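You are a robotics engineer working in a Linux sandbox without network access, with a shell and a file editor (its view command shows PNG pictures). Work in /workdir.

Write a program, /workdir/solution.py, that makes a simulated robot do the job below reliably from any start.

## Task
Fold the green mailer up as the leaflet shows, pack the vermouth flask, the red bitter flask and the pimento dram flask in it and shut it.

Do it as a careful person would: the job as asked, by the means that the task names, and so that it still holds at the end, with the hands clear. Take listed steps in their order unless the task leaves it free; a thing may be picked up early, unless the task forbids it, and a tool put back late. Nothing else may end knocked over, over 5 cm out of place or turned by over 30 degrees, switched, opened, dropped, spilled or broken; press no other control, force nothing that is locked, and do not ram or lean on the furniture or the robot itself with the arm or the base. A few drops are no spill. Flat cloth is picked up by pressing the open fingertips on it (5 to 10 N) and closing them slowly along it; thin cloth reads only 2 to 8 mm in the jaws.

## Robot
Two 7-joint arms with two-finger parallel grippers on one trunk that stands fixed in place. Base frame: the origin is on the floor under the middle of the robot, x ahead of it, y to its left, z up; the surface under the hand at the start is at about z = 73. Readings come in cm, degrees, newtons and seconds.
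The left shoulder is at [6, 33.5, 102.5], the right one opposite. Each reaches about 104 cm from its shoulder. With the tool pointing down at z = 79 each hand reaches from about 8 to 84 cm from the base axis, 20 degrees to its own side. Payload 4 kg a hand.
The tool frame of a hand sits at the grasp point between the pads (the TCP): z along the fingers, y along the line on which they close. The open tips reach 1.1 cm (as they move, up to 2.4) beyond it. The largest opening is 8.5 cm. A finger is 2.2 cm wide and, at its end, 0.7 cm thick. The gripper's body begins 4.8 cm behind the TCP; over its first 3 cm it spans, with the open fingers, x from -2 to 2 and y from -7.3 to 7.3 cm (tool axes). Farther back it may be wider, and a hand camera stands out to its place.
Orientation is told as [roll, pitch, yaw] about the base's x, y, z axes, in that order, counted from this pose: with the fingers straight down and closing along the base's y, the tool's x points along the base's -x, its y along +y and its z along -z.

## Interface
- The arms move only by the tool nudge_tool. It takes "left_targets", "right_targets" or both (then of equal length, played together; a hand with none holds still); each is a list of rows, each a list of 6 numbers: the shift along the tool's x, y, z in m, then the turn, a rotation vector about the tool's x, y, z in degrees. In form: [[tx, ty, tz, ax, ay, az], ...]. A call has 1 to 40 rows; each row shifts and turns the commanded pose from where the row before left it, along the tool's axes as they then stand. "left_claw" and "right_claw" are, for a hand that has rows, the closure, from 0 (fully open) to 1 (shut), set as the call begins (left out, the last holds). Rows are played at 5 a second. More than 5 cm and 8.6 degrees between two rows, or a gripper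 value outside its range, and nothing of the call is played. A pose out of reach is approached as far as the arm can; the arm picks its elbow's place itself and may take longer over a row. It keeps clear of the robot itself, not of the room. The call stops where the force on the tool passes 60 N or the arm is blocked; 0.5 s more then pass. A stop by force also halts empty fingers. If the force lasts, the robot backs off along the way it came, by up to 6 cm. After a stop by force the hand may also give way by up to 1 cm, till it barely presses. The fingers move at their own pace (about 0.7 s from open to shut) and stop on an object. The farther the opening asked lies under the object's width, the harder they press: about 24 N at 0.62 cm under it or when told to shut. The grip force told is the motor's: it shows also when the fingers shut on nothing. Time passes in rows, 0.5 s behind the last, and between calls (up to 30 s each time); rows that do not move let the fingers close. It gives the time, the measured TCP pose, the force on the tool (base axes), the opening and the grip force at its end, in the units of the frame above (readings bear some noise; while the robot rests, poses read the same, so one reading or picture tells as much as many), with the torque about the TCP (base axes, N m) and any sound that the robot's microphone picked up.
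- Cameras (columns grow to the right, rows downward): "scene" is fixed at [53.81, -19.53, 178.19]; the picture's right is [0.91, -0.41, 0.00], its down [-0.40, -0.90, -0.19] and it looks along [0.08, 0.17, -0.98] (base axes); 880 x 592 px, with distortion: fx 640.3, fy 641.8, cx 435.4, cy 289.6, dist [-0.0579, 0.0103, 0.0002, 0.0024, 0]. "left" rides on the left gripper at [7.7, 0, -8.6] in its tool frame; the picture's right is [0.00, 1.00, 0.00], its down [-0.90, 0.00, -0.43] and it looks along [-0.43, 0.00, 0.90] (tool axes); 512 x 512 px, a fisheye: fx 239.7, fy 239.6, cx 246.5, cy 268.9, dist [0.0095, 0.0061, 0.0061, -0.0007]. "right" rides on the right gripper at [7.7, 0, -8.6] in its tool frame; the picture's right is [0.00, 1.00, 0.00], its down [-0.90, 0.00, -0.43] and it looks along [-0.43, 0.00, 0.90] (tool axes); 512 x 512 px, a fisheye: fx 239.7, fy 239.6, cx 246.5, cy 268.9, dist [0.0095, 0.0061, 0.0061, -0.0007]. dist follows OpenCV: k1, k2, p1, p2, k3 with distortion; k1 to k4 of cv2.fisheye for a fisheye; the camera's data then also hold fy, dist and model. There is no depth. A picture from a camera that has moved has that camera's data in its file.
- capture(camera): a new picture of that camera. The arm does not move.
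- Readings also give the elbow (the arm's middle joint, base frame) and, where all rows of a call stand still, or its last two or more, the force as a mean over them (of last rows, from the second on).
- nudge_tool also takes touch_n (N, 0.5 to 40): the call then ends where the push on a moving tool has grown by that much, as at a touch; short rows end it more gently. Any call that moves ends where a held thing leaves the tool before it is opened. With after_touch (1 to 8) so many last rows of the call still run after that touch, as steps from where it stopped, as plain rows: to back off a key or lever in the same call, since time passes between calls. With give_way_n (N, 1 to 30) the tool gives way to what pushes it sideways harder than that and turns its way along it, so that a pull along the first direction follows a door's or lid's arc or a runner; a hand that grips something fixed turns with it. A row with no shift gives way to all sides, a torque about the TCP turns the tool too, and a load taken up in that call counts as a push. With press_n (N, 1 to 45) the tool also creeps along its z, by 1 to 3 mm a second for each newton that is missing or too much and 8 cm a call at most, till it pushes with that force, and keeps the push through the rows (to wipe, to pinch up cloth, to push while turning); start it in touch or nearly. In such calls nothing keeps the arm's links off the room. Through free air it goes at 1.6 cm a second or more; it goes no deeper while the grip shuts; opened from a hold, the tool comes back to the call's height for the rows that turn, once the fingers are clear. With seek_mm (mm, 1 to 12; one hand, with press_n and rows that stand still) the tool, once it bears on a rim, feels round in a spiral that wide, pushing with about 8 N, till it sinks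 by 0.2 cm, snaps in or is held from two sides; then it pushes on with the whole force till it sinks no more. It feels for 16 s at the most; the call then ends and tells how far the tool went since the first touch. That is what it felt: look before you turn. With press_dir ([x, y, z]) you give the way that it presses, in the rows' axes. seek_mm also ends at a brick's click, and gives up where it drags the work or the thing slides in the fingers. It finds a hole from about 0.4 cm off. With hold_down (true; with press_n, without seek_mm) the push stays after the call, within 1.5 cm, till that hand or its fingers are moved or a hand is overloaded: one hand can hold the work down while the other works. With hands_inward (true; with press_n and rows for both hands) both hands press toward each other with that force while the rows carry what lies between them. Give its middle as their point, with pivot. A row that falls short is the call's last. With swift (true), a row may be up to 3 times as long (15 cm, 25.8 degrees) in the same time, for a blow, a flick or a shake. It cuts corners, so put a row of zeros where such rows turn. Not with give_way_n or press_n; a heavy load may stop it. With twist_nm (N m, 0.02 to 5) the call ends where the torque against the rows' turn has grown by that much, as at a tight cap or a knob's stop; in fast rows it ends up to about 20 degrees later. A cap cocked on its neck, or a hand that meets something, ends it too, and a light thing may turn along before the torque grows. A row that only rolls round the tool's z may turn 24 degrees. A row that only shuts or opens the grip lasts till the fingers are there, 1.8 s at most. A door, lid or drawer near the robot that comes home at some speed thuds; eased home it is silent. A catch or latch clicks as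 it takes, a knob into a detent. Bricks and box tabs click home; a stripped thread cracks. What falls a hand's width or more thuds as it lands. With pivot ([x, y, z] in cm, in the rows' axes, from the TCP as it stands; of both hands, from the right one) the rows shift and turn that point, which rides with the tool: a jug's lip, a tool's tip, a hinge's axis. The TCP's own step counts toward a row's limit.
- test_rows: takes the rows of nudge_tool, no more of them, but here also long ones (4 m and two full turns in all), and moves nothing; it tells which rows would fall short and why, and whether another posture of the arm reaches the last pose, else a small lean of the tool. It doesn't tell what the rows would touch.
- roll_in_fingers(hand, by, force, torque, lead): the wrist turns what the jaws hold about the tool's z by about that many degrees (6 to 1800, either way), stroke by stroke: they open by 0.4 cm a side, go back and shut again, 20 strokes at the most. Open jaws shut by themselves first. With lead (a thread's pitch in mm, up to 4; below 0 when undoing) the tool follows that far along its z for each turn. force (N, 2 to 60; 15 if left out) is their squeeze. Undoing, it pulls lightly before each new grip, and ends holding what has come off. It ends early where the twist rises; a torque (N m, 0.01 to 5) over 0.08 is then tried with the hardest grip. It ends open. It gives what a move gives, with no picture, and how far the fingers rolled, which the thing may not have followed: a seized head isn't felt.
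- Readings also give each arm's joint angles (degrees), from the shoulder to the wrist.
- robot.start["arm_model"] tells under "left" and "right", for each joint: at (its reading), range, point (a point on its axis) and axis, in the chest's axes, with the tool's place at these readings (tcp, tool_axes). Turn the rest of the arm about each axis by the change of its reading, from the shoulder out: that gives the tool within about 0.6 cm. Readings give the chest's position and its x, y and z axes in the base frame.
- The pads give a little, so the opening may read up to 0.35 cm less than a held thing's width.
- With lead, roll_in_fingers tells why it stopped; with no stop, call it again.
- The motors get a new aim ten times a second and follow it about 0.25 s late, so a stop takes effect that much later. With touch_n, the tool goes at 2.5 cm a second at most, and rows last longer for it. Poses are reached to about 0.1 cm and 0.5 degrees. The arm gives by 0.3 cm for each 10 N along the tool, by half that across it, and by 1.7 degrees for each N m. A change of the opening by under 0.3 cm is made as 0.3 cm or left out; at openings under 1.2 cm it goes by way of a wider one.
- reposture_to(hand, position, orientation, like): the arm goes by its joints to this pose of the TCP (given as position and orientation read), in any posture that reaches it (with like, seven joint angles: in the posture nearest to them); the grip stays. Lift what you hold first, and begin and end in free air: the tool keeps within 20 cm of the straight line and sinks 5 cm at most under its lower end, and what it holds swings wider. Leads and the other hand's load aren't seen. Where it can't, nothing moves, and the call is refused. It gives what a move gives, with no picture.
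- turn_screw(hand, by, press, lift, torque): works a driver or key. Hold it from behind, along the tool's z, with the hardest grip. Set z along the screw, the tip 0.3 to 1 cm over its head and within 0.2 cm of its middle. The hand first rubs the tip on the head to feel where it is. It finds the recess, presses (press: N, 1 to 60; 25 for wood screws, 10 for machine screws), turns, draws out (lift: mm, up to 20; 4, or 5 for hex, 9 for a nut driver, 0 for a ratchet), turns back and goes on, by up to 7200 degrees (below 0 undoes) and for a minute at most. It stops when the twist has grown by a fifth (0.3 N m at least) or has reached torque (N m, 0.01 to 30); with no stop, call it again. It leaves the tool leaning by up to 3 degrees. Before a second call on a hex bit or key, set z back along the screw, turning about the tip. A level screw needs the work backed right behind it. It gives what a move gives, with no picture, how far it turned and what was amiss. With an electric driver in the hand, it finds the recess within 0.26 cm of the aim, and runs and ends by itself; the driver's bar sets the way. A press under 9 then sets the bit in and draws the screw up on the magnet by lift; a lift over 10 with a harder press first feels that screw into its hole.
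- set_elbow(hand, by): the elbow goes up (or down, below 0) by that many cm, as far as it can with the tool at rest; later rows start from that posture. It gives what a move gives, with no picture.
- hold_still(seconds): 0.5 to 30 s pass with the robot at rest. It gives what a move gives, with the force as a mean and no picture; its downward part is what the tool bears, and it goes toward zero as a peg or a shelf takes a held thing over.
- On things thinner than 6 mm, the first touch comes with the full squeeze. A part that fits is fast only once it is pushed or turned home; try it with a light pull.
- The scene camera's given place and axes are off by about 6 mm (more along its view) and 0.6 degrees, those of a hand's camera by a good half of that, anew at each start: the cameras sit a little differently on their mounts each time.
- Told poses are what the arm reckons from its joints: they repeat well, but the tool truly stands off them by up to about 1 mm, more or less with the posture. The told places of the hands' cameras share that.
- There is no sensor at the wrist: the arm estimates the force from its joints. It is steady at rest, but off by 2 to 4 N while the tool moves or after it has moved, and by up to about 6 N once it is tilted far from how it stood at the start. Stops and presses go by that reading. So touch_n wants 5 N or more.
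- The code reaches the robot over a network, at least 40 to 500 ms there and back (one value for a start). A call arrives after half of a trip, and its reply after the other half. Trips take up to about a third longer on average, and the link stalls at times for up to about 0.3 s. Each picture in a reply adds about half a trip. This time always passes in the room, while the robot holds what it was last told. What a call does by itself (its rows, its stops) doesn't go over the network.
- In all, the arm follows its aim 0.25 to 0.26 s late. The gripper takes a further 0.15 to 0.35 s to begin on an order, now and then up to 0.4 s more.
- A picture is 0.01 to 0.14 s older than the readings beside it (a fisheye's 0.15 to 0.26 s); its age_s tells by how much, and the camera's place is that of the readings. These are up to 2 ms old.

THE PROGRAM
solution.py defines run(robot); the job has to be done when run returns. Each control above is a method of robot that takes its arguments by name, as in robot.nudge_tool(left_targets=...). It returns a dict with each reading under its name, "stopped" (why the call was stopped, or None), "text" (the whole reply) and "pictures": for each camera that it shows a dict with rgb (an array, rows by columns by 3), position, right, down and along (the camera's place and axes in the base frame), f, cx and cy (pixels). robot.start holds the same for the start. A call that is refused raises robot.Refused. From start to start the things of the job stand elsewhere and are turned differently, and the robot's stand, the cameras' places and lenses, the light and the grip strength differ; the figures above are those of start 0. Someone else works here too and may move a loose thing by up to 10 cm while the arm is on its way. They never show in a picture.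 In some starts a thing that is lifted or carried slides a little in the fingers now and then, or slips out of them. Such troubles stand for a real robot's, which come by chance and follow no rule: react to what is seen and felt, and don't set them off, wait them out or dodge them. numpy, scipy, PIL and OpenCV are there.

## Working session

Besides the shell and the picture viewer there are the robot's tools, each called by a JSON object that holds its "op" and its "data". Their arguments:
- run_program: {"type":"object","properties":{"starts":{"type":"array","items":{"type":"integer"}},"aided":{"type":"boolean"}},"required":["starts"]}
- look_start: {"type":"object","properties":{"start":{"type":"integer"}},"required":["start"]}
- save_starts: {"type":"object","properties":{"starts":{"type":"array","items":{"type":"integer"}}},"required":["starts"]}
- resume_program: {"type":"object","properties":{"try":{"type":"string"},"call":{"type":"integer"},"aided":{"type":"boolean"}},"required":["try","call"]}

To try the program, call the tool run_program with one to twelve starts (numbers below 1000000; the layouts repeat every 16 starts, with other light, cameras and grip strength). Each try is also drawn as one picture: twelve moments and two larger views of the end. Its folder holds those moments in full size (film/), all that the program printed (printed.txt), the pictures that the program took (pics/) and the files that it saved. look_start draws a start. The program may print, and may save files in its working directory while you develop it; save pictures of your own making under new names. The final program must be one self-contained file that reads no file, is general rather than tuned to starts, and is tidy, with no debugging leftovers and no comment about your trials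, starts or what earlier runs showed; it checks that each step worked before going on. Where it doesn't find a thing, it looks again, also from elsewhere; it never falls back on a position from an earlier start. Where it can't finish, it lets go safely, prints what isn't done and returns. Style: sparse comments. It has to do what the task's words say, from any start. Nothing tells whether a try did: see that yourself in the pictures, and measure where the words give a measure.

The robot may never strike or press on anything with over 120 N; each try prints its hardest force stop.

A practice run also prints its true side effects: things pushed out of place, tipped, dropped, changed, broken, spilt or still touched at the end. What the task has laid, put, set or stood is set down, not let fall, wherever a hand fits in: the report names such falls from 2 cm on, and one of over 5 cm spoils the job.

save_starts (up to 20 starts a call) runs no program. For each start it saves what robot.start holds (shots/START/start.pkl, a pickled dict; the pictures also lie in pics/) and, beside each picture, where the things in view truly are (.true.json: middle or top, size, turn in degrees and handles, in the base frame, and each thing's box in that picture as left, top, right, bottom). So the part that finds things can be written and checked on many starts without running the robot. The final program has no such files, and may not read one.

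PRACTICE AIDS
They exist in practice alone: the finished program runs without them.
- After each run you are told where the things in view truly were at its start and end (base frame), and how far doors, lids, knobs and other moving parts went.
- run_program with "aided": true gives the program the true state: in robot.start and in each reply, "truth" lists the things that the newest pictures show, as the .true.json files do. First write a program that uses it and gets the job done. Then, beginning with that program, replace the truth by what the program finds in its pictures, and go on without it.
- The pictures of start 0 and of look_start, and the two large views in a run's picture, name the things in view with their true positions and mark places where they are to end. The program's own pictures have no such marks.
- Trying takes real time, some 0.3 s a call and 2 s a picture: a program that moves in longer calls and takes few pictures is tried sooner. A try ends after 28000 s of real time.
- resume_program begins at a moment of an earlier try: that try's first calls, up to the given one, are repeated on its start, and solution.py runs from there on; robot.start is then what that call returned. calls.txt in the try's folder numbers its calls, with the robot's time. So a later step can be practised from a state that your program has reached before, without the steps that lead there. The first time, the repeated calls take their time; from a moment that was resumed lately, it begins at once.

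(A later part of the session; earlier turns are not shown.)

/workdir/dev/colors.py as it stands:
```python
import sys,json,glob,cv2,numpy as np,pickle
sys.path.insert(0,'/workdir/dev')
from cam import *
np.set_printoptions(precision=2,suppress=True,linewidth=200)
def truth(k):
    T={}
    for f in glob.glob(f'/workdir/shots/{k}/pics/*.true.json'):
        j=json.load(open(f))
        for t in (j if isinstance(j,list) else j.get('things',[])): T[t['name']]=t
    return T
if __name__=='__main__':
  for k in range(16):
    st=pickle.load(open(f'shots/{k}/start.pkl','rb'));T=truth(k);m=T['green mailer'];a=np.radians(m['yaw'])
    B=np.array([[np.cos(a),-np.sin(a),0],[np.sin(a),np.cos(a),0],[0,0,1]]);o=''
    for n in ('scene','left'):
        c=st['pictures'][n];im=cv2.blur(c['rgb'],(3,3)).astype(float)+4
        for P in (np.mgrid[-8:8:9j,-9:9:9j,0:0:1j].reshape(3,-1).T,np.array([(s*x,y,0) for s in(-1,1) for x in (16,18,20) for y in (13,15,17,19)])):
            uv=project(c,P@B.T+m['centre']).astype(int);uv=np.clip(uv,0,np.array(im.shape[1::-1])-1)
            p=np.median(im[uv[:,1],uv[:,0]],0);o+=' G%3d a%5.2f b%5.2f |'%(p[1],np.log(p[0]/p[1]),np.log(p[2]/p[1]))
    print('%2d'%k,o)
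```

```bash
cd /workdir/dev; sed -n 1,380p p4_job.py
```

```text
# ---------------------------------------------------------------- the job

CAMERAS = ("scene", "left", "right")
REST = {s: tip((20 * s, -2, 21), rot(X, 15) @ lean(s, 45, CAM_FRONT)) for s in SIDE}
WORK_AREA = [(-30, -15), (30, -15), (30, 15), (22, 15), (22, 30), (-22, 30), (-22, 15), (-30, 15)]
GRIP_AT = -0.8
GRIP_HEIGHT = 0.75
PACK_Y = 0.7


def drag_path(start, goal):
    """The blank turns at whichever end is nearer to the robot, clear of what stands behind."""
    near = min(start["x"], goal["x"])
    turn = (start["yaw"] - goal["yaw"] + 115) % 360 - 115
    stops = np.array([(start["x"], start["y"], goal["yaw"] + turn),
                      (near, (start["y"] + goal["y"]) / 2, goal["yaw"] + turn),
                      (near, goal["y"], goal["yaw"]), (goal["x"], goal["y"], goal["yaw"])])
    path = [stops[0]]
    for a, b in zip(stops, stops[1:]):
        path += list(np.linspace(a, b, 1 + math.ceil(np.max(np.abs(b - a) / (2, 2, 5))))[1:])
    return [{**start, "x": x, "y": y, "yaw": yaw} for x, y, yaw in path]


def jaws_at_wall(s, tilt, width, height, outer=9.95):
    """Jaws across a side wall, told by the outer fingertip."""
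    cos, sin = cos_sin(tilt)
    return tip((s * (outer - cos * width / 2), 0, height + sin * width / 2),
               lean(s, tilt, CAM_FRONT), width)


def jaws_rolling(s, bend, tilt, along, width=5.2):
    """The inner fingertip on the inner wall, bent over so far; the other stays outside."""
    cos, sin = cos_sin(bend)
    off = 0.3 + 0.7 * max(cos_sin(bend + tilt)[0], 0)
    x, z = 9.55 - along * sin + off * cos, 5.8 + along * cos + off * sin
    cos, sin = cos_sin(tilt)
    return jaws_at_wall(s, tilt, width, z - width * sin, max(x + width * cos, 9.95))


class Job:
    def __init__(self, robot):
        self.robot, self.arms = robot, Arms(robot)
        self.mounts = {camera: np.zeros(6) for camera in CAMERAS}
        self.box = self.site = self.table = None
        self.flasks = {}

    # ------------------------------------------------------------ looking

    def view(self, camera):
        return View(camera, self.robot.capture(camera=camera)["pictures"][camera], self.mounts)

    def views(self):
        return [self.view(camera) for camera in CAMERAS]

    def adopt(self, state):
        self.box = state
        self.arms.origin, self.arms.turn = frame_of(state)

    def look(self, *guesses):
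        """Updates the mailer's pose and creases and gives how far it has moved."""
        views, before = self.views(), self.box
        names = {name for guess in guesses for name in guess}
        spreads = {"x": 1, "y": 1, "yaw": 3, **{name: 6 for name in names},
                   **{name: 4 for name in ("front", "back", "lid") if before["back"] > 40}}
        start = before
        for _ in range(2):
            states = [search(views, {**start, **guess}, dict.fromkeys(sorted(names), 25))
                      for guess in (*guesses, {})]
            state, support = refine(views, max(states, key=lambda s: agreement(views, s)), spreads)
            if support > 0.8:
                break
            start = relocate(views, state)
        self.support = support
        if support < 0.55:
            raise Failed("the mailer is not seen as expected")
        self.adopt(state)
        return math.hypot(state["x"] - before["x"], state["y"] - before["y"])

    def survey(self):
        """Finds the blank, the flasks and the room on the table."""
        self.arms.origin, self.arms.turn = frame_of({"x": 45, "y": 5, "yaw": -90})
        views = [View(c, self.robot.start["pictures"][c], self.mounts) for c in CAMERAS]
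        for spread, ahead in ((28, 0), (18, 10), (34, -6), (None, None)):
            state, support = find_blank(views)
            self.flasks = find_flasks(views, FLASKS)
            if support > 0.8 and (len(self.flasks) == len(FLASKS) or spread is None):
                break
            if spread is None:
                raise Failed("the flat mailer is not found")
            self.arms.travel_both(lambda s: [tip((s * spread, ahead, 30), CAM_FRONT)] * 2)
            views = self.views()
        self.adopt(state)
        self.table = open_table(views, state)
        self.choose_site()

    def choose_site(self):
        """A place square to the robot, in reach of both hands, with bare table round it."""
        needed = np.array([(x, y, 0) for x in range(-24, 25, 2) for y in np.arange(-14.5, 29.6)
                           if abs(y) < 6 or abs(x) < 9 or (x > 0 and y > 0)]) @ rot(Z, -90).T

        def cost(place):
            x, y = place
            column, row = cells(needed + (x, y, 0)).T
            blocked = np.sum(self.table[row, column] == 0)
            return (blocked + 0.5 * abs(x - 43) + 0.4 * abs(y - 15) + max(38 - x, 0)
                    + 3 * max(math.hypot(x - 6, y + 37.5) - 68, 0))

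        x, y = min(((x, y) for x in np.arange(34, 58, 0.5) for y in range(6, 21)), key=cost)
        self.site = {"x": x, "y": y, "yaw": -90}

    def calibrate(self):
        """Fits each camera's mount to the flat blank, seen with the hands turned three ways."""
        views = [self.view("scene")]
        for path_of in (lambda s: [tip((17 * s, 4, 21), lean(s, 25, CAM_IN[s]))] * 2,
                        lambda s: [tip((16 * s, -2, 22), CAM_BACK)] * 2,
                        lambda s: [tip((18 * s, -2, 22), CAM_IN[s]), REST[s], REST[s]]):
            self.arms.travel_both(path_of, 0)
            views += [self.view(side) for side in SIDE.values()]
        state, self.support = refine(views, self.box, {"x": 1, "y": 1, "yaw": 3}, calibrate=True)
        if self.support < 0.9:
            raise Failed("the views of the blank disagree")
        self.adopt(state)

    # ------------------------------------------------------------ between steps

    def rest(self, s, *via):
        self.arms.travel(s, [*via, REST[s], REST[s]])

    def withdraw(self):
        """Takes both hands clear from wherever they are."""
        for s in (RIGHT, LEFT):
            self.arms.aim[s] = self.arms.measured(s)
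            point, turn = pose = self.arms.pose(s)
            if gap(pose, REST[s])[0] < 1:
                continue
            if 0.2 < self.arms.width(s) < 4.5:
                self.arms.play({s: [pose] * 3}, {s: self.arms.width(s) + 1.5})
            self.arms.play({s: [shifted(pose, Z - 6 * turn[:, 2])]}, {})
            self.arms.aim[s] = self.arms.measured(s)
            point = self.arms.pose(s)[0]
            high = np.array([point[0], point[1], max(point[2], 25)])
            self.arms.travel(s, [(high, turn)])
            if turn[2, 2] < -0.93:
                self.arms.travel(s, self.arms.spin_to(s, (np.array([20 * s, -4, 25]), CAM_FRONT)))
            self.rest(s)

    def attempt(self, what, act, guesses, done, tries=3):
        """Does a step and looks at the result, again if need be."""
        for attempt in range(tries):
            try:
                self.keep_in_place()
                act(attempt)
            except Failed as trouble:
                print(f"{what}: {trouble}")
                self.withdraw()
            self.look(*guesses)
            if done():
                return
        raise Failed(f"could not {what}")

    def pin(self, s, x, y, turn, above=8):
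        """Holds the card to the table with the shut fingers."""
        low = CARD + 1.1 * abs(turn[2, 0]) + 0.7 * abs(turn[2, 1])
        self.arms.move(s, [tip((x, y, low + z), turn) for z in (above, 0.4)], 0)
        self.arms.press(s, tip((x, y, low + 0.1), turn), 35, hold_down=True)
        self.check_still()

    def check_still(self):
        if self.look() > 1.2:
            raise Failed("the mailer has been moved")

    def unpin(self, s, way):
        self.arms.let_up(s)
        self.rest(s, shifted(self.arms.pose(s), way))

    def pin_base(self, s):
        turn = lean(s, 35, CAM_IN[s])
        self.arms.travel(s, [tip((14 * s, -3, 16), turn), tip((4 * s, -2, 13), turn)], 0)
        self.pin(s, 2 * s, -1, turn, above=6)

    def unpin_base(self, s):
        self.unpin(s, np.array([6 * s, -2, 12]))

    # ------------------------------------------------------------ making room

    def is_off_site(self, distance, angle):
        return (math.hypot(self.box["x"] - self.site["x"], self.box["y"] - self.site["y"]) > distance
                or abs(wrap(self.box["yaw"] - self.site["yaw"])) > angle)

    def keep_in_place(self, distance=3.0, angle=9.0):
        if self.is_off_site(distance, angle):
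            self.clear_way()
            for _ in range(4):
                self.drag()
                if not self.is_off_site(1.2, 3):
                    break

    def drag(self):
        """Slides the mailer to the site under the open fingers."""
        arms, path = self.arms, drag_path(self.box, self.site)
        turn = CAM_IN[LEFT] if path[0]["yaw"] < -115 and self.box["back"] < 40 else CAM_FRONT
        spot = tip((0, -0.8, CARD), turn, JAWS)
        arms.travel(LEFT, [tip((-12, -3, 24), CAM_FRONT)], JAWS)
        arms.travel(LEFT, arms.spin_to(LEFT, shifted(spot, 14 * Z)))
        self.check_still()
        arms.move(LEFT, [shifted(spot, 0.5 * Z)])
        arms.press(LEFT, spot, 22)
        point = arms.pose(LEFT)[0]
        frames = [frame_of(state) for state in path]
        arms.move(LEFT, [arms.local((o + t @ point, t @ turn)) for o, t in frames], press_n=22)
        self.adopt({**path[-1], "yaw": self.site["yaw"]})
        arms.let_up(LEFT)
        arms.travel(LEFT, [shifted(arms.pose(LEFT), 16 * Z)])
        arms.travel_both(lambda s: [REST[s]] * 2)
        self.look()

    def keep_out(self):
        """Distance of each cell of the table from where the mailer and the hands will pass."""
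        mask = np.max([footprint(state) for state in drag_path(self.box, self.site)], axis=0)
        origin, turn = frame_of(self.site)
        cv2.fillPoly(mask, [cells(origin + np.array([(x, y, 0) for x, y in WORK_AREA]) @ turn.T)], 1)
        return clearance(mask == 0)

    def clear_way(self):
        room = self.keep_out()
        for kind in sorted(self.flasks, key=lambda k: -self.flasks[k][1][1]):
            _, middle, heading = self.flasks[kind]
            column, row = cells(middle + np.outer((-2.3, 2.3), rot(Z, heading)[:, 0])).T
            if room[row, column].min() < 2.8:
                self.carry(kind, self.park)

    # ------------------------------------------------------------ flasks

    def grip_pose(self, middle, heading, height=0.0):
        """The right hand on a flask whose cap points away from the hand's camera."""
        point = middle + GRIP_AT * rot(Z, heading)[:, 0]
        point[2] = TABLE + GRIP_HEIGHT + height
        return self.arms.local(tip(point, rot(Z, heading - 90) @ CAM_FRONT, 4))

    def seek(self, kind):
        """Looks for a flask with all cameras, from several places."""
        for place in (None, (34, 4, 28), (22, 14, 28), (34, -6, 28), (10, -6, 30)):
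            if place:
                self.arms.travel(RIGHT, self.arms.spin_to(RIGHT, tip(place, CAM_FRONT)), JAWS)
            found = find_flasks(self.views(), [kind])
            if found:
                self.flasks.update(found)
                return
            self.raise_right(28)
        raise Failed(f"the {kind} flask is not found")

    def raise_right(self, height):
        point, turn = self.arms.pose(RIGHT)
        if point[2] < height or turn[2, 2] > -0.93:
            point[2] = max(point[2], height)
            self.arms.travel(RIGHT, [(point, turn if turn[2, 2] < -0.93 else CAM_FRONT)])

    def take(self, kind):
        arms = self.arms
        self.raise_right(12)
        for _ in range(5):
            if kind not in self.flasks:
                self.seek(kind)
            _, middle, heading = self.flasks.pop(kind)
            above = self.grip_pose(middle, heading, 7)
            arms.travel(RIGHT, arms.spin_to(RIGHT, shifted(above, 3 * Z)) + [above] * 2, 6.6)
            plane = grid(middle + FLASK_TOP * Z, np.eye(3), (16, 16), 0.4)
            self.flasks.update(find_flasks([self.view("right")], [kind], plane))
            if kind in self.flasks:
                distance, angle = gap(above, self.grip_pose(*self.flasks[kind][1:], 7))
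                if distance < 1.5 and angle < 15:
                    break
        else:
            raise Failed(f"the {kind} flask is not where it was seen")
        grip = self.grip_pose(*self.flasks[kind][1:])
        arms.move(RIGHT, [shifted(grip, 2.2 * Z)])
        arms.move(RIGHT, [grip], step=1, touch_n=12)
        arms.move(RIGHT, [grip] * 4, 0)
        self.check_held()

    def check_held(self):
        if not 3.4 < self.arms.width(RIGHT) < 4.3:
            raise Failed("the flask is not in the jaws")

    def haul(self, path):
        stopped = self.arms.play({RIGHT: path}, {})
        self.check_held()
        if stopped:
            raise Failed(f"the right hand was {stopped}")
        self.arms.settle(RIGHT)

    def set_down(self, pose, width):
        """Lowers the flask till it bears and lets go."""
        arms = self.arms
        self.haul([shifted(pose, 0.9 * Z)])
        arms.play({RIGHT: [shifted(pose, -0.9 * Z)]}, {}, step=0.3, touch_n=6)
        pose = arms.pose(RIGHT)
        arms.move(RIGHT, [pose] * 2, width)
        arms.travel(RIGHT, [shifted(pose, 10 * Z)])

    def park(self, kind):
        middle = self.flasks[kind][1]
        others = np.ones(ROOM.shape[:2], np.uint8)
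        for other, (_, at, heading) in self.flasks.items():
            if other != kind:
                ends = cells(at + np.outer((-2.3, 2.3), rot(Z, heading)[:, 0]))
                cv2.line(others, tuple(ends[0]), tuple(ends[1]), 0)
        room = np.minimum.reduce([self.keep_out() - 4, clearance(others) - 8, clearance(self.table) - 4.5])
        room = cv2.erode(room, np.ones((1, 11), np.uint8))
        reach = np.linalg.norm(ROOM[..., :2] - SHOULDER[RIGHT][:2], axis=2)
        room = np.minimum.reduce([room, reach - 29, 65 - reach, 10 - ROOM[..., 1]])
        cost = np.linalg.norm(ROOM - middle, axis=2) - 30 * np.minimum(room, 0) - 3 * np.minimum(room, 1.5)
        spot = ROOM[np.unravel_index(cost.argmin(), cost.shape)]
        goal = self.grip_pose(spot, 0)
        self.haul([shifted(self.arms.pose(RIGHT), 3.2 * Z)])
        self.haul(self.arms.spin_to(RIGHT, shifted(goal, 3.2 * Z)))
        self.set_down(goal, 6)
        self.flasks[kind] = (1, spot, 0)

    def carry(self, kind, put):
        for _ in range(4):
            try:
                self.take(kind)
                return put(kind)
            except Failed as trouble:
                print(f"{kind} flask: {trouble}")
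                self.flasks.pop(kind, None)
                self.withdraw()
        raise Failed(f"could not move the {kind} flask")

    def stow(self, kind, x):
        arms = self.arms
        goal = tip((x, PACK_Y + GRIP_AT, GRIP_HEIGHT + CARD), CAM_FRONT, 4)
        self.haul([shifted(arms.pose(RIGHT), 3.2 * Z)])
        self.haul(arms.spin_to(RIGHT, shifted(goal, (18 - x) * X - 3 * Y + 3.2 * Z)))
        self.haul([shifted(goal, (16 - x) * X - 3 * Y + 7 * Z), shifted(goal, 7 * Z), shifted(goal, 7 * Z)])
        self.look()
        point, turn = arms.measured(RIGHT)
        heading = self.box["yaw"] + 90
        middle = point - GRIP_AT * rot(Z, heading)[:, 0] - (tip_depth(4) + GRIP_HEIGHT) * Z
        score, seen, _ = focus_flask(self.view("right"), kind, (0, middle, heading), 2)
        slide = (seen - middle) @ arms.turn[:, 1]
        print("in hand", round(score, 2), np.round(arms.turn.T @ (seen - middle), 2))
        self.set_down(shifted(goal, -slide * Y), 4.7)
        del self.flasks[kind]

    def spread(self):
        """Pushes two flasks apart to make room for the third."""
        between = tip((0, PACK_Y + BODY, CARD + 0.5), CAM_FRONT)
        self.arms.travel(RIGHT, [shifted(between, 6 * Z), shifted(between, 2.6 * Z)], 0)
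        self.arms.move(RIGHT, [between], step=1, touch_n=12)
        self.arms.move(RIGHT, [between] * 4, 5.0)
        self.arms.travel(RIGHT, [shifted(between, 10 * Z)])

    def packed(self):
        """Where flasks are seen in the box, in its frame."""
        self.arms.travel(RIGHT, [tip((0, -1, 11), CAM_FRONT)] * 2, JAWS)
        plane = grid(self.arms.origin + (FLASK_TOP + CARD) * Z, np.eye(3), (13, 13), 0.4)
        found = find_flasks([self.view("right")], FLASKS, plane)
        self.arms.travel(RIGHT, [tip((18, -3, 12), CAM_FRONT)])
        return {kind: (*self.arms.local((middle, np.eye(3)))[0][:2], wrap(heading - self.box["yaw"] - 90))
                for kind, (_, middle, heading) in found.items()}

    def pack(self):
        for kind, x in zip(FLASKS, (-3.8, 3.8, 0)):
            if x == 0:
                self.spread()
            print(self.packed())
            self.carry(kind, lambda kind: self.stow(kind, x))
        print(self.packed())
        self.rest(RIGHT)

    # ------------------------------------------------------------ folding

    def lift_edge(self, s, turn, crease, out, length, first, top, bite, width=5.0, push=None):
        """Lifts a flat flap: one fingertip rubs its edge up a little, the other slips under it."""
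        along, span = np.cross(Z, out), width + 0.7

        def pose(edge, rubber, under, tilt=0):
            """The edge's height, and each fingertip's height and depth past the edge."""
```

```bash
cd /workdir/dev; sed -n 381,730p p4_job.py
```

```text
            reach, slope = math.sqrt(length**2 - edge**2), math.tan(math.radians(tilt))
            a, b = (crease + out * (reach - depth - (edge - z) * slope) + Z * z + along * side * span / 2
                    for side, (z, depth) in ((-1, rubber), (1, under)))
            y, z = unit(b - a), rot(along, tilt) @ -Z
            z = unit(z - y * (z @ y))
            y *= np.sign(y @ turn[:, 1])
            x = np.cross(y, z)
            return tip((a + b) / 2 + 1.1 * x * np.sign(x @ out), np.column_stack([x, y, z]), width)

        low = -0.05
        self.arms.travel(s, [pose(0, (z, -0.5), (z, -0.9)) for z in (6, 2)], width)
        self.arms.move(s, [pose(0, (z, depth), (z, depth - 0.4))
                           for z, depth in ((0.4, -0.5), (low, -0.3), (low, 0))])
        path = [pose(0, (low, bite), (low, -0.4))] * (3 if push else 2)
        path += [pose(z, (z, bite), (low, -0.4)) for z in (first / 2, first, first)]
        path += [pose(first, (first, a), (low, b)) for a, b in ((bite, 0), (bite, bite), (-0.3, bite))]
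        for angle in np.linspace(math.degrees(math.asin(first / length)), top, 11)[1:]:
            edge = length * cos_sin(angle)[1]
            z = edge - np.interp(angle, (25, 45), (first, max(first, 1.3)))
            depth = bite * np.interp(angle, (15, 35), (1, 0.2))
            path.append(pose(edge, (z, np.interp(angle, (15, 30), (-0.3, depth))), (z, depth),
                             np.interp(z, (0.1, 1.2), (0, 15))))
        if push:
            self.arms.move(s, path, press_n=push, press_dir=[*map(float, turn.T @ -out)])
            path = [self.arms.pose(s)]
        else:
            self.arms.move(s, path)
            path = [pose(z, (z - 1.3, 0), (z - 1.3, 0), 15)
                    for z in length * np.sin(np.radians(np.linspace(top, 17, 4)[1:]))]
        self.arms.travel(s, path + [shifted(path[-1], 3 * out)])

    def to_front(self):
        self.arms.travel(RIGHT, [tip((20, -8, 19), CAM_IN[RIGHT]), tip((12, -14, 12), CAM_BACK)])

    def from_front(self):
        self.rest(RIGHT, shifted(self.arms.pose(RIGHT), 12 * Z), tip((18, -9, 19), CAM_IN[RIGHT]))

    def break_back_crease(self, attempt):
        """Lifting the base against the held back wall leaves the lid standing off the table."""
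        self.pin(LEFT, 4, 8.6, lean(LEFT, 35, CAM_IN[LEFT]))
        self.to_front()
        self.lift_edge(RIGHT, CAM_BACK, np.array([5, 5.9, 0]), -Y, 17.3, 1.6, 52,
                       (0.5, 0.8, 0.3)[attempt])
        self.arms.let_up(LEFT)
        self.from_front()
        self.rest(LEFT, shifted(self.arms.pose(LEFT), 14 * Z))

    def fold_back_wall(self, attempt):
        turn = lean(RIGHT, 55, CAM_IN[RIGHT])

        def behind(angle, radius=18.0, x=6.0):
            cos, sin = cos_sin(angle)
            off = np.interp(angle, (0, 60, 90, 180), (2.7, 2, 1.25, 1.2))
            return tip((x, 5.9 + radius * cos + off * sin, 0.15 + radius * sin - off * cos), turn)

        self.pin(LEFT, -8.3, -4.3, lean(LEFT, 58, CAM_IN[LEFT]), above=14)
        start = max(self.box["back"] - 4, 11)
        entry = behind(start, 19, 11)
        self.arms.travel(RIGHT, [shifted(entry, 10 * Z + 10 * X), shifted(entry, 2 * X + 0.5 * Z), entry], 0)
        self.arms.move(RIGHT, [behind(a, np.interp(a, (13, 40), (19, 18)), np.interp(a, (13, 40), (7, 6)))
                               for a in np.arange(start, 143, 8)] + [behind(143)])
        self.arms.wait(8)
        self.arms.move(RIGHT, [behind(a) for a in np.linspace(140, 55, 12)])
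        self.rest(RIGHT, shifted(self.arms.pose(RIGHT), 16 * X + 2 * Y + 3 * Z))
        self.unpin(LEFT, np.array([-8, 0, 4]))

    def fold_front_wall(self, attempt):
        turn = rot(X, 8) @ lean(RIGHT, 10, CAM_BACK)

        def pushing(angle):
            cos, sin = cos_sin(angle)
            radius = 5.4 if angle <= 90 else 3.8
            z = np.interp(angle, (15, 56, 90, 91, 130), (-1, -1.2, -1.6, 0, 0.15))
            corner = np.array([-3, -5.9 - radius * cos - 0.15 * sin, z + 0.15 + radius * sin - 0.15 * cos])
            return tip(corner - 1.1 * turn[:, 0], turn)

        holder = lean(LEFT, 55, CAM_FRONT)
        self.arms.travel(LEFT, [tip((-20, 0, 12), holder), tip((-13, 2.5, 7), holder)], 0)
        self.pin(LEFT, -8, 2.5, holder, above=3)
        self.to_front()
        if self.box["front"] < 10:
            self.lift_edge(RIGHT, CAM_BACK, np.array([-4.7, -5.9, 0]), -Y, 5.5, 0.55, 50, 0,
                           push=(12, 14, 10)[attempt])
            self.look({"front": 14})
        if self.box["front"] > 8:
            self.arms.travel(RIGHT, [shifted(pushing(15), -1.5 * Y)], 0)
            self.arms.move(RIGHT, [pushing(a) for a in (*np.linspace(15, 90, 8), 100, 112, 124, 135, 138)])
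            self.arms.wait(8)
            self.arms.move(RIGHT, [pushing(a) for a in np.linspace(135, 55, 8)])
        self.from_front()
        self.unpin(LEFT, np.array([-12, -2, 8]))

    def sweep(self, s, turn, crease, toward, radius, angles):
        """Shut fingers behind a flap with an upright crease, folding it toward +Y or -Y."""
        path = []
        for angle in angles:
            cos, sin = cos_sin(angle)
            reach = np.interp(angle, (80, 95), (radius, radius - 0.35))
            path.append(tip(crease + reach * np.array([s * cos, toward * sin, 0])
                            + 0.15 * np.array([s * sin, -toward * cos, 0])
                            - toward * 1.1 * np.clip(4 * cos, -1, 1) * Y, turn))
        return path

    def fold_ears(self, s, attempt):
        turn = lean(s, 55, CAM_FRONT)
        self.pin_base(-s)
        self.arms.travel(s, [tip((22 * s, -6, 10), turn)], 0)
        for wall, toward in (("front", 1), ("back", -1)):
            out = 5.9 + 2.2 / math.tan(math.radians(self.box[wall] - 1))
            crease = np.array([9.9 * s, -toward * out, 2.2])
            entry = self.sweep(s, turn, crease, toward, 4, [-25])[0]
            self.arms.travel(s, [shifted(entry, 4 * s * X + Z), entry])
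            self.arms.move(s, self.sweep(s, turn, crease, toward, 4, np.linspace(-15, 160, 14)))
            self.arms.wait(6)
            self.arms.move(s, self.sweep(s, turn, crease, toward, 4, np.linspace(150, 70, 5))
                           + [tip((17.5 * s, 0, 3), turn)])
        self.rest(s)
        self.unpin_base(-s)

    def raise_side(self, s, start, top):
        turn = lean(s, 55, CAM_FRONT)

        def under(angle):
            cos, sin = cos_sin(angle)
            return tip((s * (10.35 + 10.3 * cos), 0, 10.3 * sin - 0.4), turn)

        entry = under(start)
        self.arms.travel(s, [shifted(entry, 5 * s * X + 3 * Z), shifted(entry, 3 * s * X - Z)], 0)
        self.arms.move(s, [shifted(entry, -Z)] + [under(a) for a in np.linspace(start, top, 9)])
        return under

    def lift_side(self, s, attempt):
        """Gives the side flap a set, so that a finger can get behind it."""
        self.pin_base(-s)
        if self.box[SIDE[s] + " outer"] < 15:
            self.arms.travel(s, [tip((23 * s, 0, 14), CAM_IN[s])], 5.6)
            self.lift_edge(s, CAM_IN[s], 9.8 * s * X, s * X, 11.9, 1.2, 65, (0.5, 0.8, 0.3)[attempt], 5.6)
        under = self.raise_side(s, 18, 92)
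        self.arms.wait(2)
        self.rest(s, under(60), under(35), shifted(under(35), 4 * s * X))
        self.unpin_base(-s)

    def pin_ears(self, s):
        """Pressing the ears of one end down pulls the front and back walls upright."""
        turn = CAM_IN[s]
        self.arms.travel(s, [tip((13 * s, -2, 13), turn, JAWS), tip((9.6 * s, 0, 8), turn, JAWS)], JAWS)
        self.arms.move(s, [tip((9.6 * s, 0, 5.7), turn, JAWS)])
        for width, x, z in ((7, 9.4, 5.5), (5.5, 9.1, 5.2), (4, 8.8, 4.7)):
            self.arms.move(s, [tip((x * s, 0, z), turn, width)] * 2, width)
        self.arms.press(s, self.arms.pose(s), 25, hold_down=True)
        if self.look({"front": 91, "back": 91}) > 1.2 or min(self.box["front"], self.box["back"]) < 84:
            raise Failed("the walls are not held upright")

    def roll_side(self, s, attempt):
        """Rolls the side wall over the ears and snaps its tabs into the base."""
        arms, first = self.arms, self.box[SIDE[-s] + " inner"] < 45
        if first:
            self.pin_ears(-s)
        else:
            self.pin_base(-s)
        self.raise_side(s, max(self.box[SIDE[s] + " outer"] - 12, 18), 80)
        behind = jaws_rolling(s, 0, 55, 4.6)
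        arms.move(s, [shifted(behind, 2.2 * s * X)] * 3 + [behind], 5.2)
        arms.move(s, [jaws_rolling(s, *stage) for stage in
                      ((15, 48, 4.8), (30, 41, 4.8), (45, 35, 4.8), (70, 33, 4.2), (90, 27, 4.2))])
        if first:
            arms.move(-s, [shifted(arms.pose(-s), 0.6 * Z)])
            arms.move(-s, [shifted(arms.local(arms.measured(-s)), 1.1 * Z)])
        arms.move(s, [jaws_rolling(s, 92, 27, 2.3, 3.1)], 3.1)
        arms.move(s, [jaws_rolling(s, 115, 18, 2.5, 3.1), jaws_at_wall(s, 5, 3.1, 4)])
        arms.move(s, [jaws_at_wall(s, 0, 3.1, z) for z in (2.6, 0.9, 0.9)] + [jaws_at_wall(s, 0, 2, 1.1)])
        clicks = arms.clicks
        for _ in range(3):
            arms.move(s, [jaws_at_wall(s, 0, w, z)
                          for w, z in ((1.6, 1.3), (1.2, 1.5), *[(0.95, 1.8)] * 3)], 0)
            for z in (0.6, 0, -0.5):
                if arms.clicks > clicks or arms.play({s: [jaws_at_wall(s, 0, 0.95, z)] * 2}, {}):
                    break
            arms.move(s, [jaws_at_wall(s, 0, 1.4, 1.2)] * 3, 1.7)
            if arms.clicks > clicks:
                break
        arms.move(s, [jaws_at_wall(s, 0, 0.95, 1.2)] * 2, 2.6)
        arms.travel(s, [shifted(arms.pose(s), 8 * Z)])
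        arms.travel(s, [tip((9.45 * s, 0, z), CAM_FRONT) for z in (9, 8, 7.5, 6.4)], 0)
        arms.press(s, tip((9.45 * s, 0, 6), CAM_FRONT), 35)
        arms.wait(3)
        arms.let_up(s)
        self.rest(s, shifted(arms.pose(s), 4 * Z))
        self.unpin(-s, np.array([-6 * s, -2, 12]))

    # ------------------------------------------------------------ shutting

    def pin_wall(self, s):
        turn = lean(s, 42, CAM_FRONT)
        self.arms.travel(s, [tip((16 * s, -5, 13), turn)]
                         + [tip((9 * s, -2.5, z), turn) for z in (8.5, 6.8)], 0)
        self.arms.press(s, tip((9 * s, -2.5, 6.4), turn), 22, hold_down=True)
        self.check_still()

    def unpin_wall(self, s):
        self.unpin(s, np.array([10 * s, -2, 6]))

    def fold_wing(self, s, attempt):
        turn, crease = lean(s, 70, CAM_FRONT), np.array([8.95 * s, 5.9, 10.3])
        self.pin_wall(-s)
        entry = self.sweep(s, turn, crease, -1, 3.6, [-35])[0]
        self.arms.travel(s, [tip((19 * s, 0, 12), turn), shifted(entry, 5 * s * X + Z), entry], 0)
        path = self.sweep(s, turn, crease, -1, 3.6, np.linspace(-15, 162, 14))
        self.arms.move(s, [shifted(pose, y * Y) for pose, y in zip(path, np.linspace(-0.3, 0.7, 14))])
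        self.arms.wait(6)
        self.rest(s, *self.sweep(s, turn, crease, -1, 3.6, np.linspace(150, 70, 5)),
                  tip((17.5 * s, 0, 11), turn))
        self.unpin_wall(-s)

    def lid_top(self):
        """The middle of the crease between lid and tuck."""
        hinge = np.array([0, 5.9, 0.15]) + rot(X, self.box["back"]) @ (5.5 * Y)
        return hinge + rot(X, self.box["back"] + self.box["lid"]) @ (11.45 * Y)

    def fold_tuck(self, attempt):
        """Turns the tuck over in a pinch from the side, then creases it between the jaws."""
        arms, side_on = self.arms, lean(RIGHT, 72, CAM_IN[RIGHT])
        self.pin_wall(LEFT)
        crease = self.lid_top()

        def pinching(angle, x=5.4):
            point, turn = tip((x, 0, 2.9), side_on, 0.3)
            return crease + rot(X, angle) @ point, rot(X, angle) @ turn

        def astride(width, z):
            return tip((2, crease[1] + 0.2 - width / 2, z), CAM_IN[RIGHT], width)

        if self.box["tuck"] < 45:
            start = self.box["back"] + self.box["lid"] + self.box["tuck"] - 90
            arms.travel(RIGHT, [tip((20, 0, 19), lean(RIGHT, 65, rot(Z, -45) @ CAM_FRONT)),
                                pinching(start, 16), pinching(start)], 5.1)
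            arms.move(RIGHT, [pinching(start)] * 4, 0)
            arms.move(RIGHT, [pinching(a) for a in np.linspace(start, 122, 17)])
            arms.wait(4)
            arms.move(RIGHT, [pinching(a) for a in np.linspace(115, 75, 6)])
            arms.move(RIGHT, [pinching(75)] * 3, 2.1)
            arms.travel(RIGHT, [pinching(75, 18)])
        arms.travel(RIGHT, [tip((18, 0, 24), lean(RIGHT, 30, rot(Z, -45) @ CAM_FRONT)),
                            astride(3.8, 24), astride(3.8, 20)], 3.8)
        arms.move(RIGHT, [astride(3.8, 16.5), astride(3.8, 14), astride(2.6, 13.2)])
        arms.move(RIGHT, [astride(2.6, 13.2), astride(2.6, 13.2), astride(1.4, 13)], 2.6)
        arms.move(RIGHT, [astride(1.4, 13)] + [astride(0.7, 13)] * 3, 0)
        arms.wait(6)
        arms.move(RIGHT, [astride(0.7, 13.5), astride(4, 14.5), astride(JAWS, 14.6), astride(JAWS, 14.6)], JAWS)
        self.rest(RIGHT, astride(JAWS, 25), tip((18, 0, 25), CAM_IN[RIGHT]))
        self.unpin_wall(LEFT)

    def shut_lid(self, attempt):
        """The far finger swings the lid down while the near one steers the tuck in."""
        arms, hinge = self.arms, np.array([2, 6.05, 5.65])

        def on_lid(angle, tilt, width, radius=9.0):
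            point = hinge + rot(X, angle) @ (0, 0.15, radius) - rot(X, tilt) @ Y * width / 2
            return tip(point, rot(X, tilt) @ CAM_IN[RIGHT], width)

        def swinging(angles):
            return [on_lid(a, np.interp(a, (30, 60), (0, 22)), JAWS) for a in angles]

        self.pin_wall(LEFT)
        start = self.box["back"] + self.box["lid"] - 90
        entry = swinging([start - 6])[0]
        arms.travel(RIGHT, [tip((18, 0, 25), CAM_IN[RIGHT]), shifted(entry, 9 * Z), entry], JAWS)
        arms.move(RIGHT, swinging(np.linspace(start, max(start, 50), 8)))
        self.unpin_wall(LEFT)
        arms.move(RIGHT, swinging((55, 60)))
        for width in (4.5, 3.2):
            arms.move(RIGHT, [on_lid(60, 22, width)] * 2, width)
        arms.move(RIGHT, [on_lid(a, a - 38, 3.2) for a in (64, 68, 73)])
        arms.move(RIGHT, [on_lid(73, 35, 5)] * 2, 5)
        arms.move(RIGHT, [on_lid(74, 10, 5), on_lid(76, -5, 5), on_lid(84, -12, 5)])
        arms.move(RIGHT, [on_lid(84, -12, w) for w in (3, 1, 0)] + [on_lid(85, 0, 0, 9.5)], 0)
        arms.move(RIGHT, [on_lid(91, 0, 0, 9.5)])
        arms.press(RIGHT, arms.pose(RIGHT), (35, 42, 45)[attempt], rows=8)
        arms.wait(2)
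        arms.let_up(RIGHT)
        self.rest(RIGHT, *(shifted(arms.pose(RIGHT), z * Z) for z in (1, 3, 6, 16)))

    # ------------------------------------------------------------ the whole

    def prepare(self):
        self.survey()
        self.clear_way()
        self.raise_right(20)
        self.arms.travel(RIGHT, self.arms.spin_to(RIGHT, self.arms.local(
            (frame_of(self.site)[0] + (0, -28, 24), rot(Z, -90) @ CAM_FRONT))))
        self.keep_in_place(1.2, 3)
        self.calibrate()

    def steps(self):
        def angle(name):
            return self.box[name]

        def ears(s):
            names = [f"{SIDE[s]} {wall} ear" for wall in ("front", "back")]
            self.attempt(f"fold the {SIDE[s]} ears in", lambda n: self.fold_ears(s, n),
                         [{names[0]: 90, names[1]: 90, "front": 70, "back": 70}],
                         lambda: min(map(angle, names)) > 60)

        def side(s):
            outer, top, inner = (f"{SIDE[s]} {name}" for name in ("outer", "top", "inner"))
            self.attempt(f"raise the {SIDE[s]} wall", lambda n: self.lift_side(s, n),
                         [{outer: 45}], lambda: angle(outer) > 25)
            self.attempt(f"roll the {SIDE[s]} wall in", lambda n: self.roll_side(s, n),
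                         [{outer: 90, top: 90, inner: 90, "front": 87, "back": 87},
                          {outer: 52, top: 55, inner: 45, "front": 80, "back": 80}],
                         lambda: angle(outer) > 82 and angle(top) + angle(inner) > 150, tries=1)

        def wing(s):
            name = SIDE[s] + " wing"
            self.attempt(f"fold the {SIDE[s]} wing in", lambda n: self.fold_wing(s, n),
                         [{name: 95}], lambda: angle(name) > 80)

        return [
            self.prepare,
            lambda: self.attempt("break the back crease", self.break_back_crease,
                                 [{"back": 17}], lambda: angle("back") > 10),
            lambda: self.attempt("fold the back wall up", self.fold_back_wall,
                                 [{"back": 77}], lambda: angle("back") > 62),
            lambda: self.attempt("fold the front wall up", self.fold_front_wall,
                                 [{"front": 77}, {"front": 14}], lambda: angle("front") > 62),
            lambda: ears(LEFT), lambda: ears(RIGHT),
            lambda: side(RIGHT), lambda: side(LEFT),
            self.pack,
            lambda: wing(LEFT), lambda: wing(RIGHT),
            lambda: self.attempt("fold the tuck", self.fold_tuck,
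                                 [{"tuck": 100}, {"tuck": 60}], lambda: angle("tuck") > 85),
            lambda: self.attempt("shut the lid", self.shut_lid,
                                 [{"lid": 90}, {"lid": 55}], lambda: angle("lid") > 84),
        ]


def run(robot):
    job = Job(robot)
    try:
        for step in job.steps():
            step()
    except (Failed, robot.Refused) as trouble:
        print(f"Not done: {trouble}")
        job.withdraw()
```

```bash
cd /workdir/dev; cat v.py; cat mont.py; ls; ls ../runs | tail -5
```

```text
import sys,json,glob,pickle,time
sys.path.insert(0,'/workdir/dev')
exec(open('/workdir/dev/p1_geom.py').read()+open('/workdir/dev/p2_vision.py').read())
from colors import truth
np.set_printoptions(precision=2,suppress=True,linewidth=200)
def mounts0(): return {c:np.zeros(6) for c in ('scene','left','right')}
def start_views(k):
    st=pickle.load(open(f'/workdir/shots/{k}/start.pkl','rb'));m=mounts0()
    return [View(c,st['pictures'][c],m) for c in m]
def draw(view,state,classes=False):
    im=np.asarray(view.picture['rgb'])[:,:,::-1].copy()
    im=(255*(im/255.)**0.8).astype(np.uint8)
    if classes: im=(im*0.6+100*np.dstack([view.wood*0,view.green>0.5,view.wood])).astype(np.uint8)
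    if state:
        r=rims_of(state);px=view.outline(r,view.faces(r))
        for ring in np.split(np.rint(px*8).astype(np.int32),RIM_ENDS[:-1]): cv2.polylines(im,[ring],True,(255,0,255),1,cv2.LINE_AA,3)
        for t in view.edges(r,3)['target']: cv2.circle(im,tuple(np.rint(t).astype(int)),1,(0,255,255),-1)
    return im
def sheet(ims,cols,name='a',sc=1):
    H=max(i.shape[0] for i in ims);W=max(i.shape[1] for i in ims);rows=-(-len(ims)//cols)
    out=np.zeros((rows*H,cols*W,3),np.uint8)
    for k,im in enumerate(ims): out[k//cols*H:k//cols*H+im.shape[0],k%cols*W:k%cols*W+im.shape[1]]=im
    if sc!=1: out=cv2.resize(out,None,fx=sc,fy=sc,interpolation=cv2.INTER_AREA)
    cv2.imwrite(f'/workdir/pics/{name}.jpg',out,[1,90])
import sys,glob,cv2,numpy as np,os
# usage: mont.py run(or -1) cols scale [crop x0,y0,x1,y1] names...
a=sys.argv[1:]
runs=sorted(glob.glob('/workdir/runs/*'))
d=runs[int(a[0])] if a[0].startswith('-') else glob.glob('/workdir/runs/'+a[0]+'*')[0]
cols=int(a[1]);sc=float(a[2]);a=a[3:]
crop=None
if ',' in a[0]: crop=[int(x) for x in a[0].split(',')];a=a[1:]
fs=[]
for n in a: fs+=sorted(glob.glob(d+'/pics/'+n+'.png')) or sorted(glob.glob(d+'/'+n))
ims=[]
for f in fs:
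    im=cv2.imread(f)
    if crop: im=im[crop[1]:crop[3],crop[0]:crop[2]]
    im=cv2.resize(im,None,fx=sc,fy=sc,interpolation=cv2.INTER_CUBIC if sc>1 else cv2.INTER_AREA)
    im=(255*(im/255.)**0.75).astype(np.uint8)
    cv2.putText(im,os.path.basename(f)[:-4],(3,14),0,0.5,(0,255,255),1);ims.append(im)
H=max(i.shape[0] for i in ims);W=max(i.shape[1] for i in ims)
rows=-(-len(ims)//cols);out=np.zeros((rows*H,cols*W,3),np.uint8)
for k,im in enumerate(ims): out[k//cols*H:k//cols*H+im.shape[0],k%cols*W:k%cols*W+im.shape[1]]=im
cv2.imwrite('/workdir/pics/a.jpg',out,[1,90]);print(d,out.shape)
base.py
build.py
cam.py
colors.py
debug.py
e1.py
e2.py
e3.py
e4.py
e5.py
e6.py
f1.py
f2.py
fits.pkl
g1.py
g2.py
h1.py
h_lib.py
i1.py
j1.py
k1.py
k2.py
k_lib.py
lib0.py
mont.py
ortho16.py
p1_geom.py
p2_vision.py
p3_arms.py
p4_job.py
show.sh
t1.py
t2.py
t3.py
t4.py
t5.py
t6.py
v.py
026_start1
027_start1
028_start1
029_start1
030_start1
```

```bash
cd /workdir; tail -3 solution.py | cut -c1-200; cat dev/show.sh
```

```text
FIRST,LAST,N0=0,4,0
STATE=None
CUSTOM=None
#!/bin/bash
# usage: show.sh [n last runs] [from line]
cd /workdir; date
for d in $(ls -d runs/* | tail -${1:-1}); do echo $d; tail -n +${2:-1} $d/log.txt | sed -E 's/ [a-zA-Z]+=-?[12]\b//g; s/ t=[0-9]+//; s/ t0 / /; s/ +/ /g' | grep -Ev "^[0-9]+ (cap|unhold|[lr] )" | cut -c1-150; done
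```

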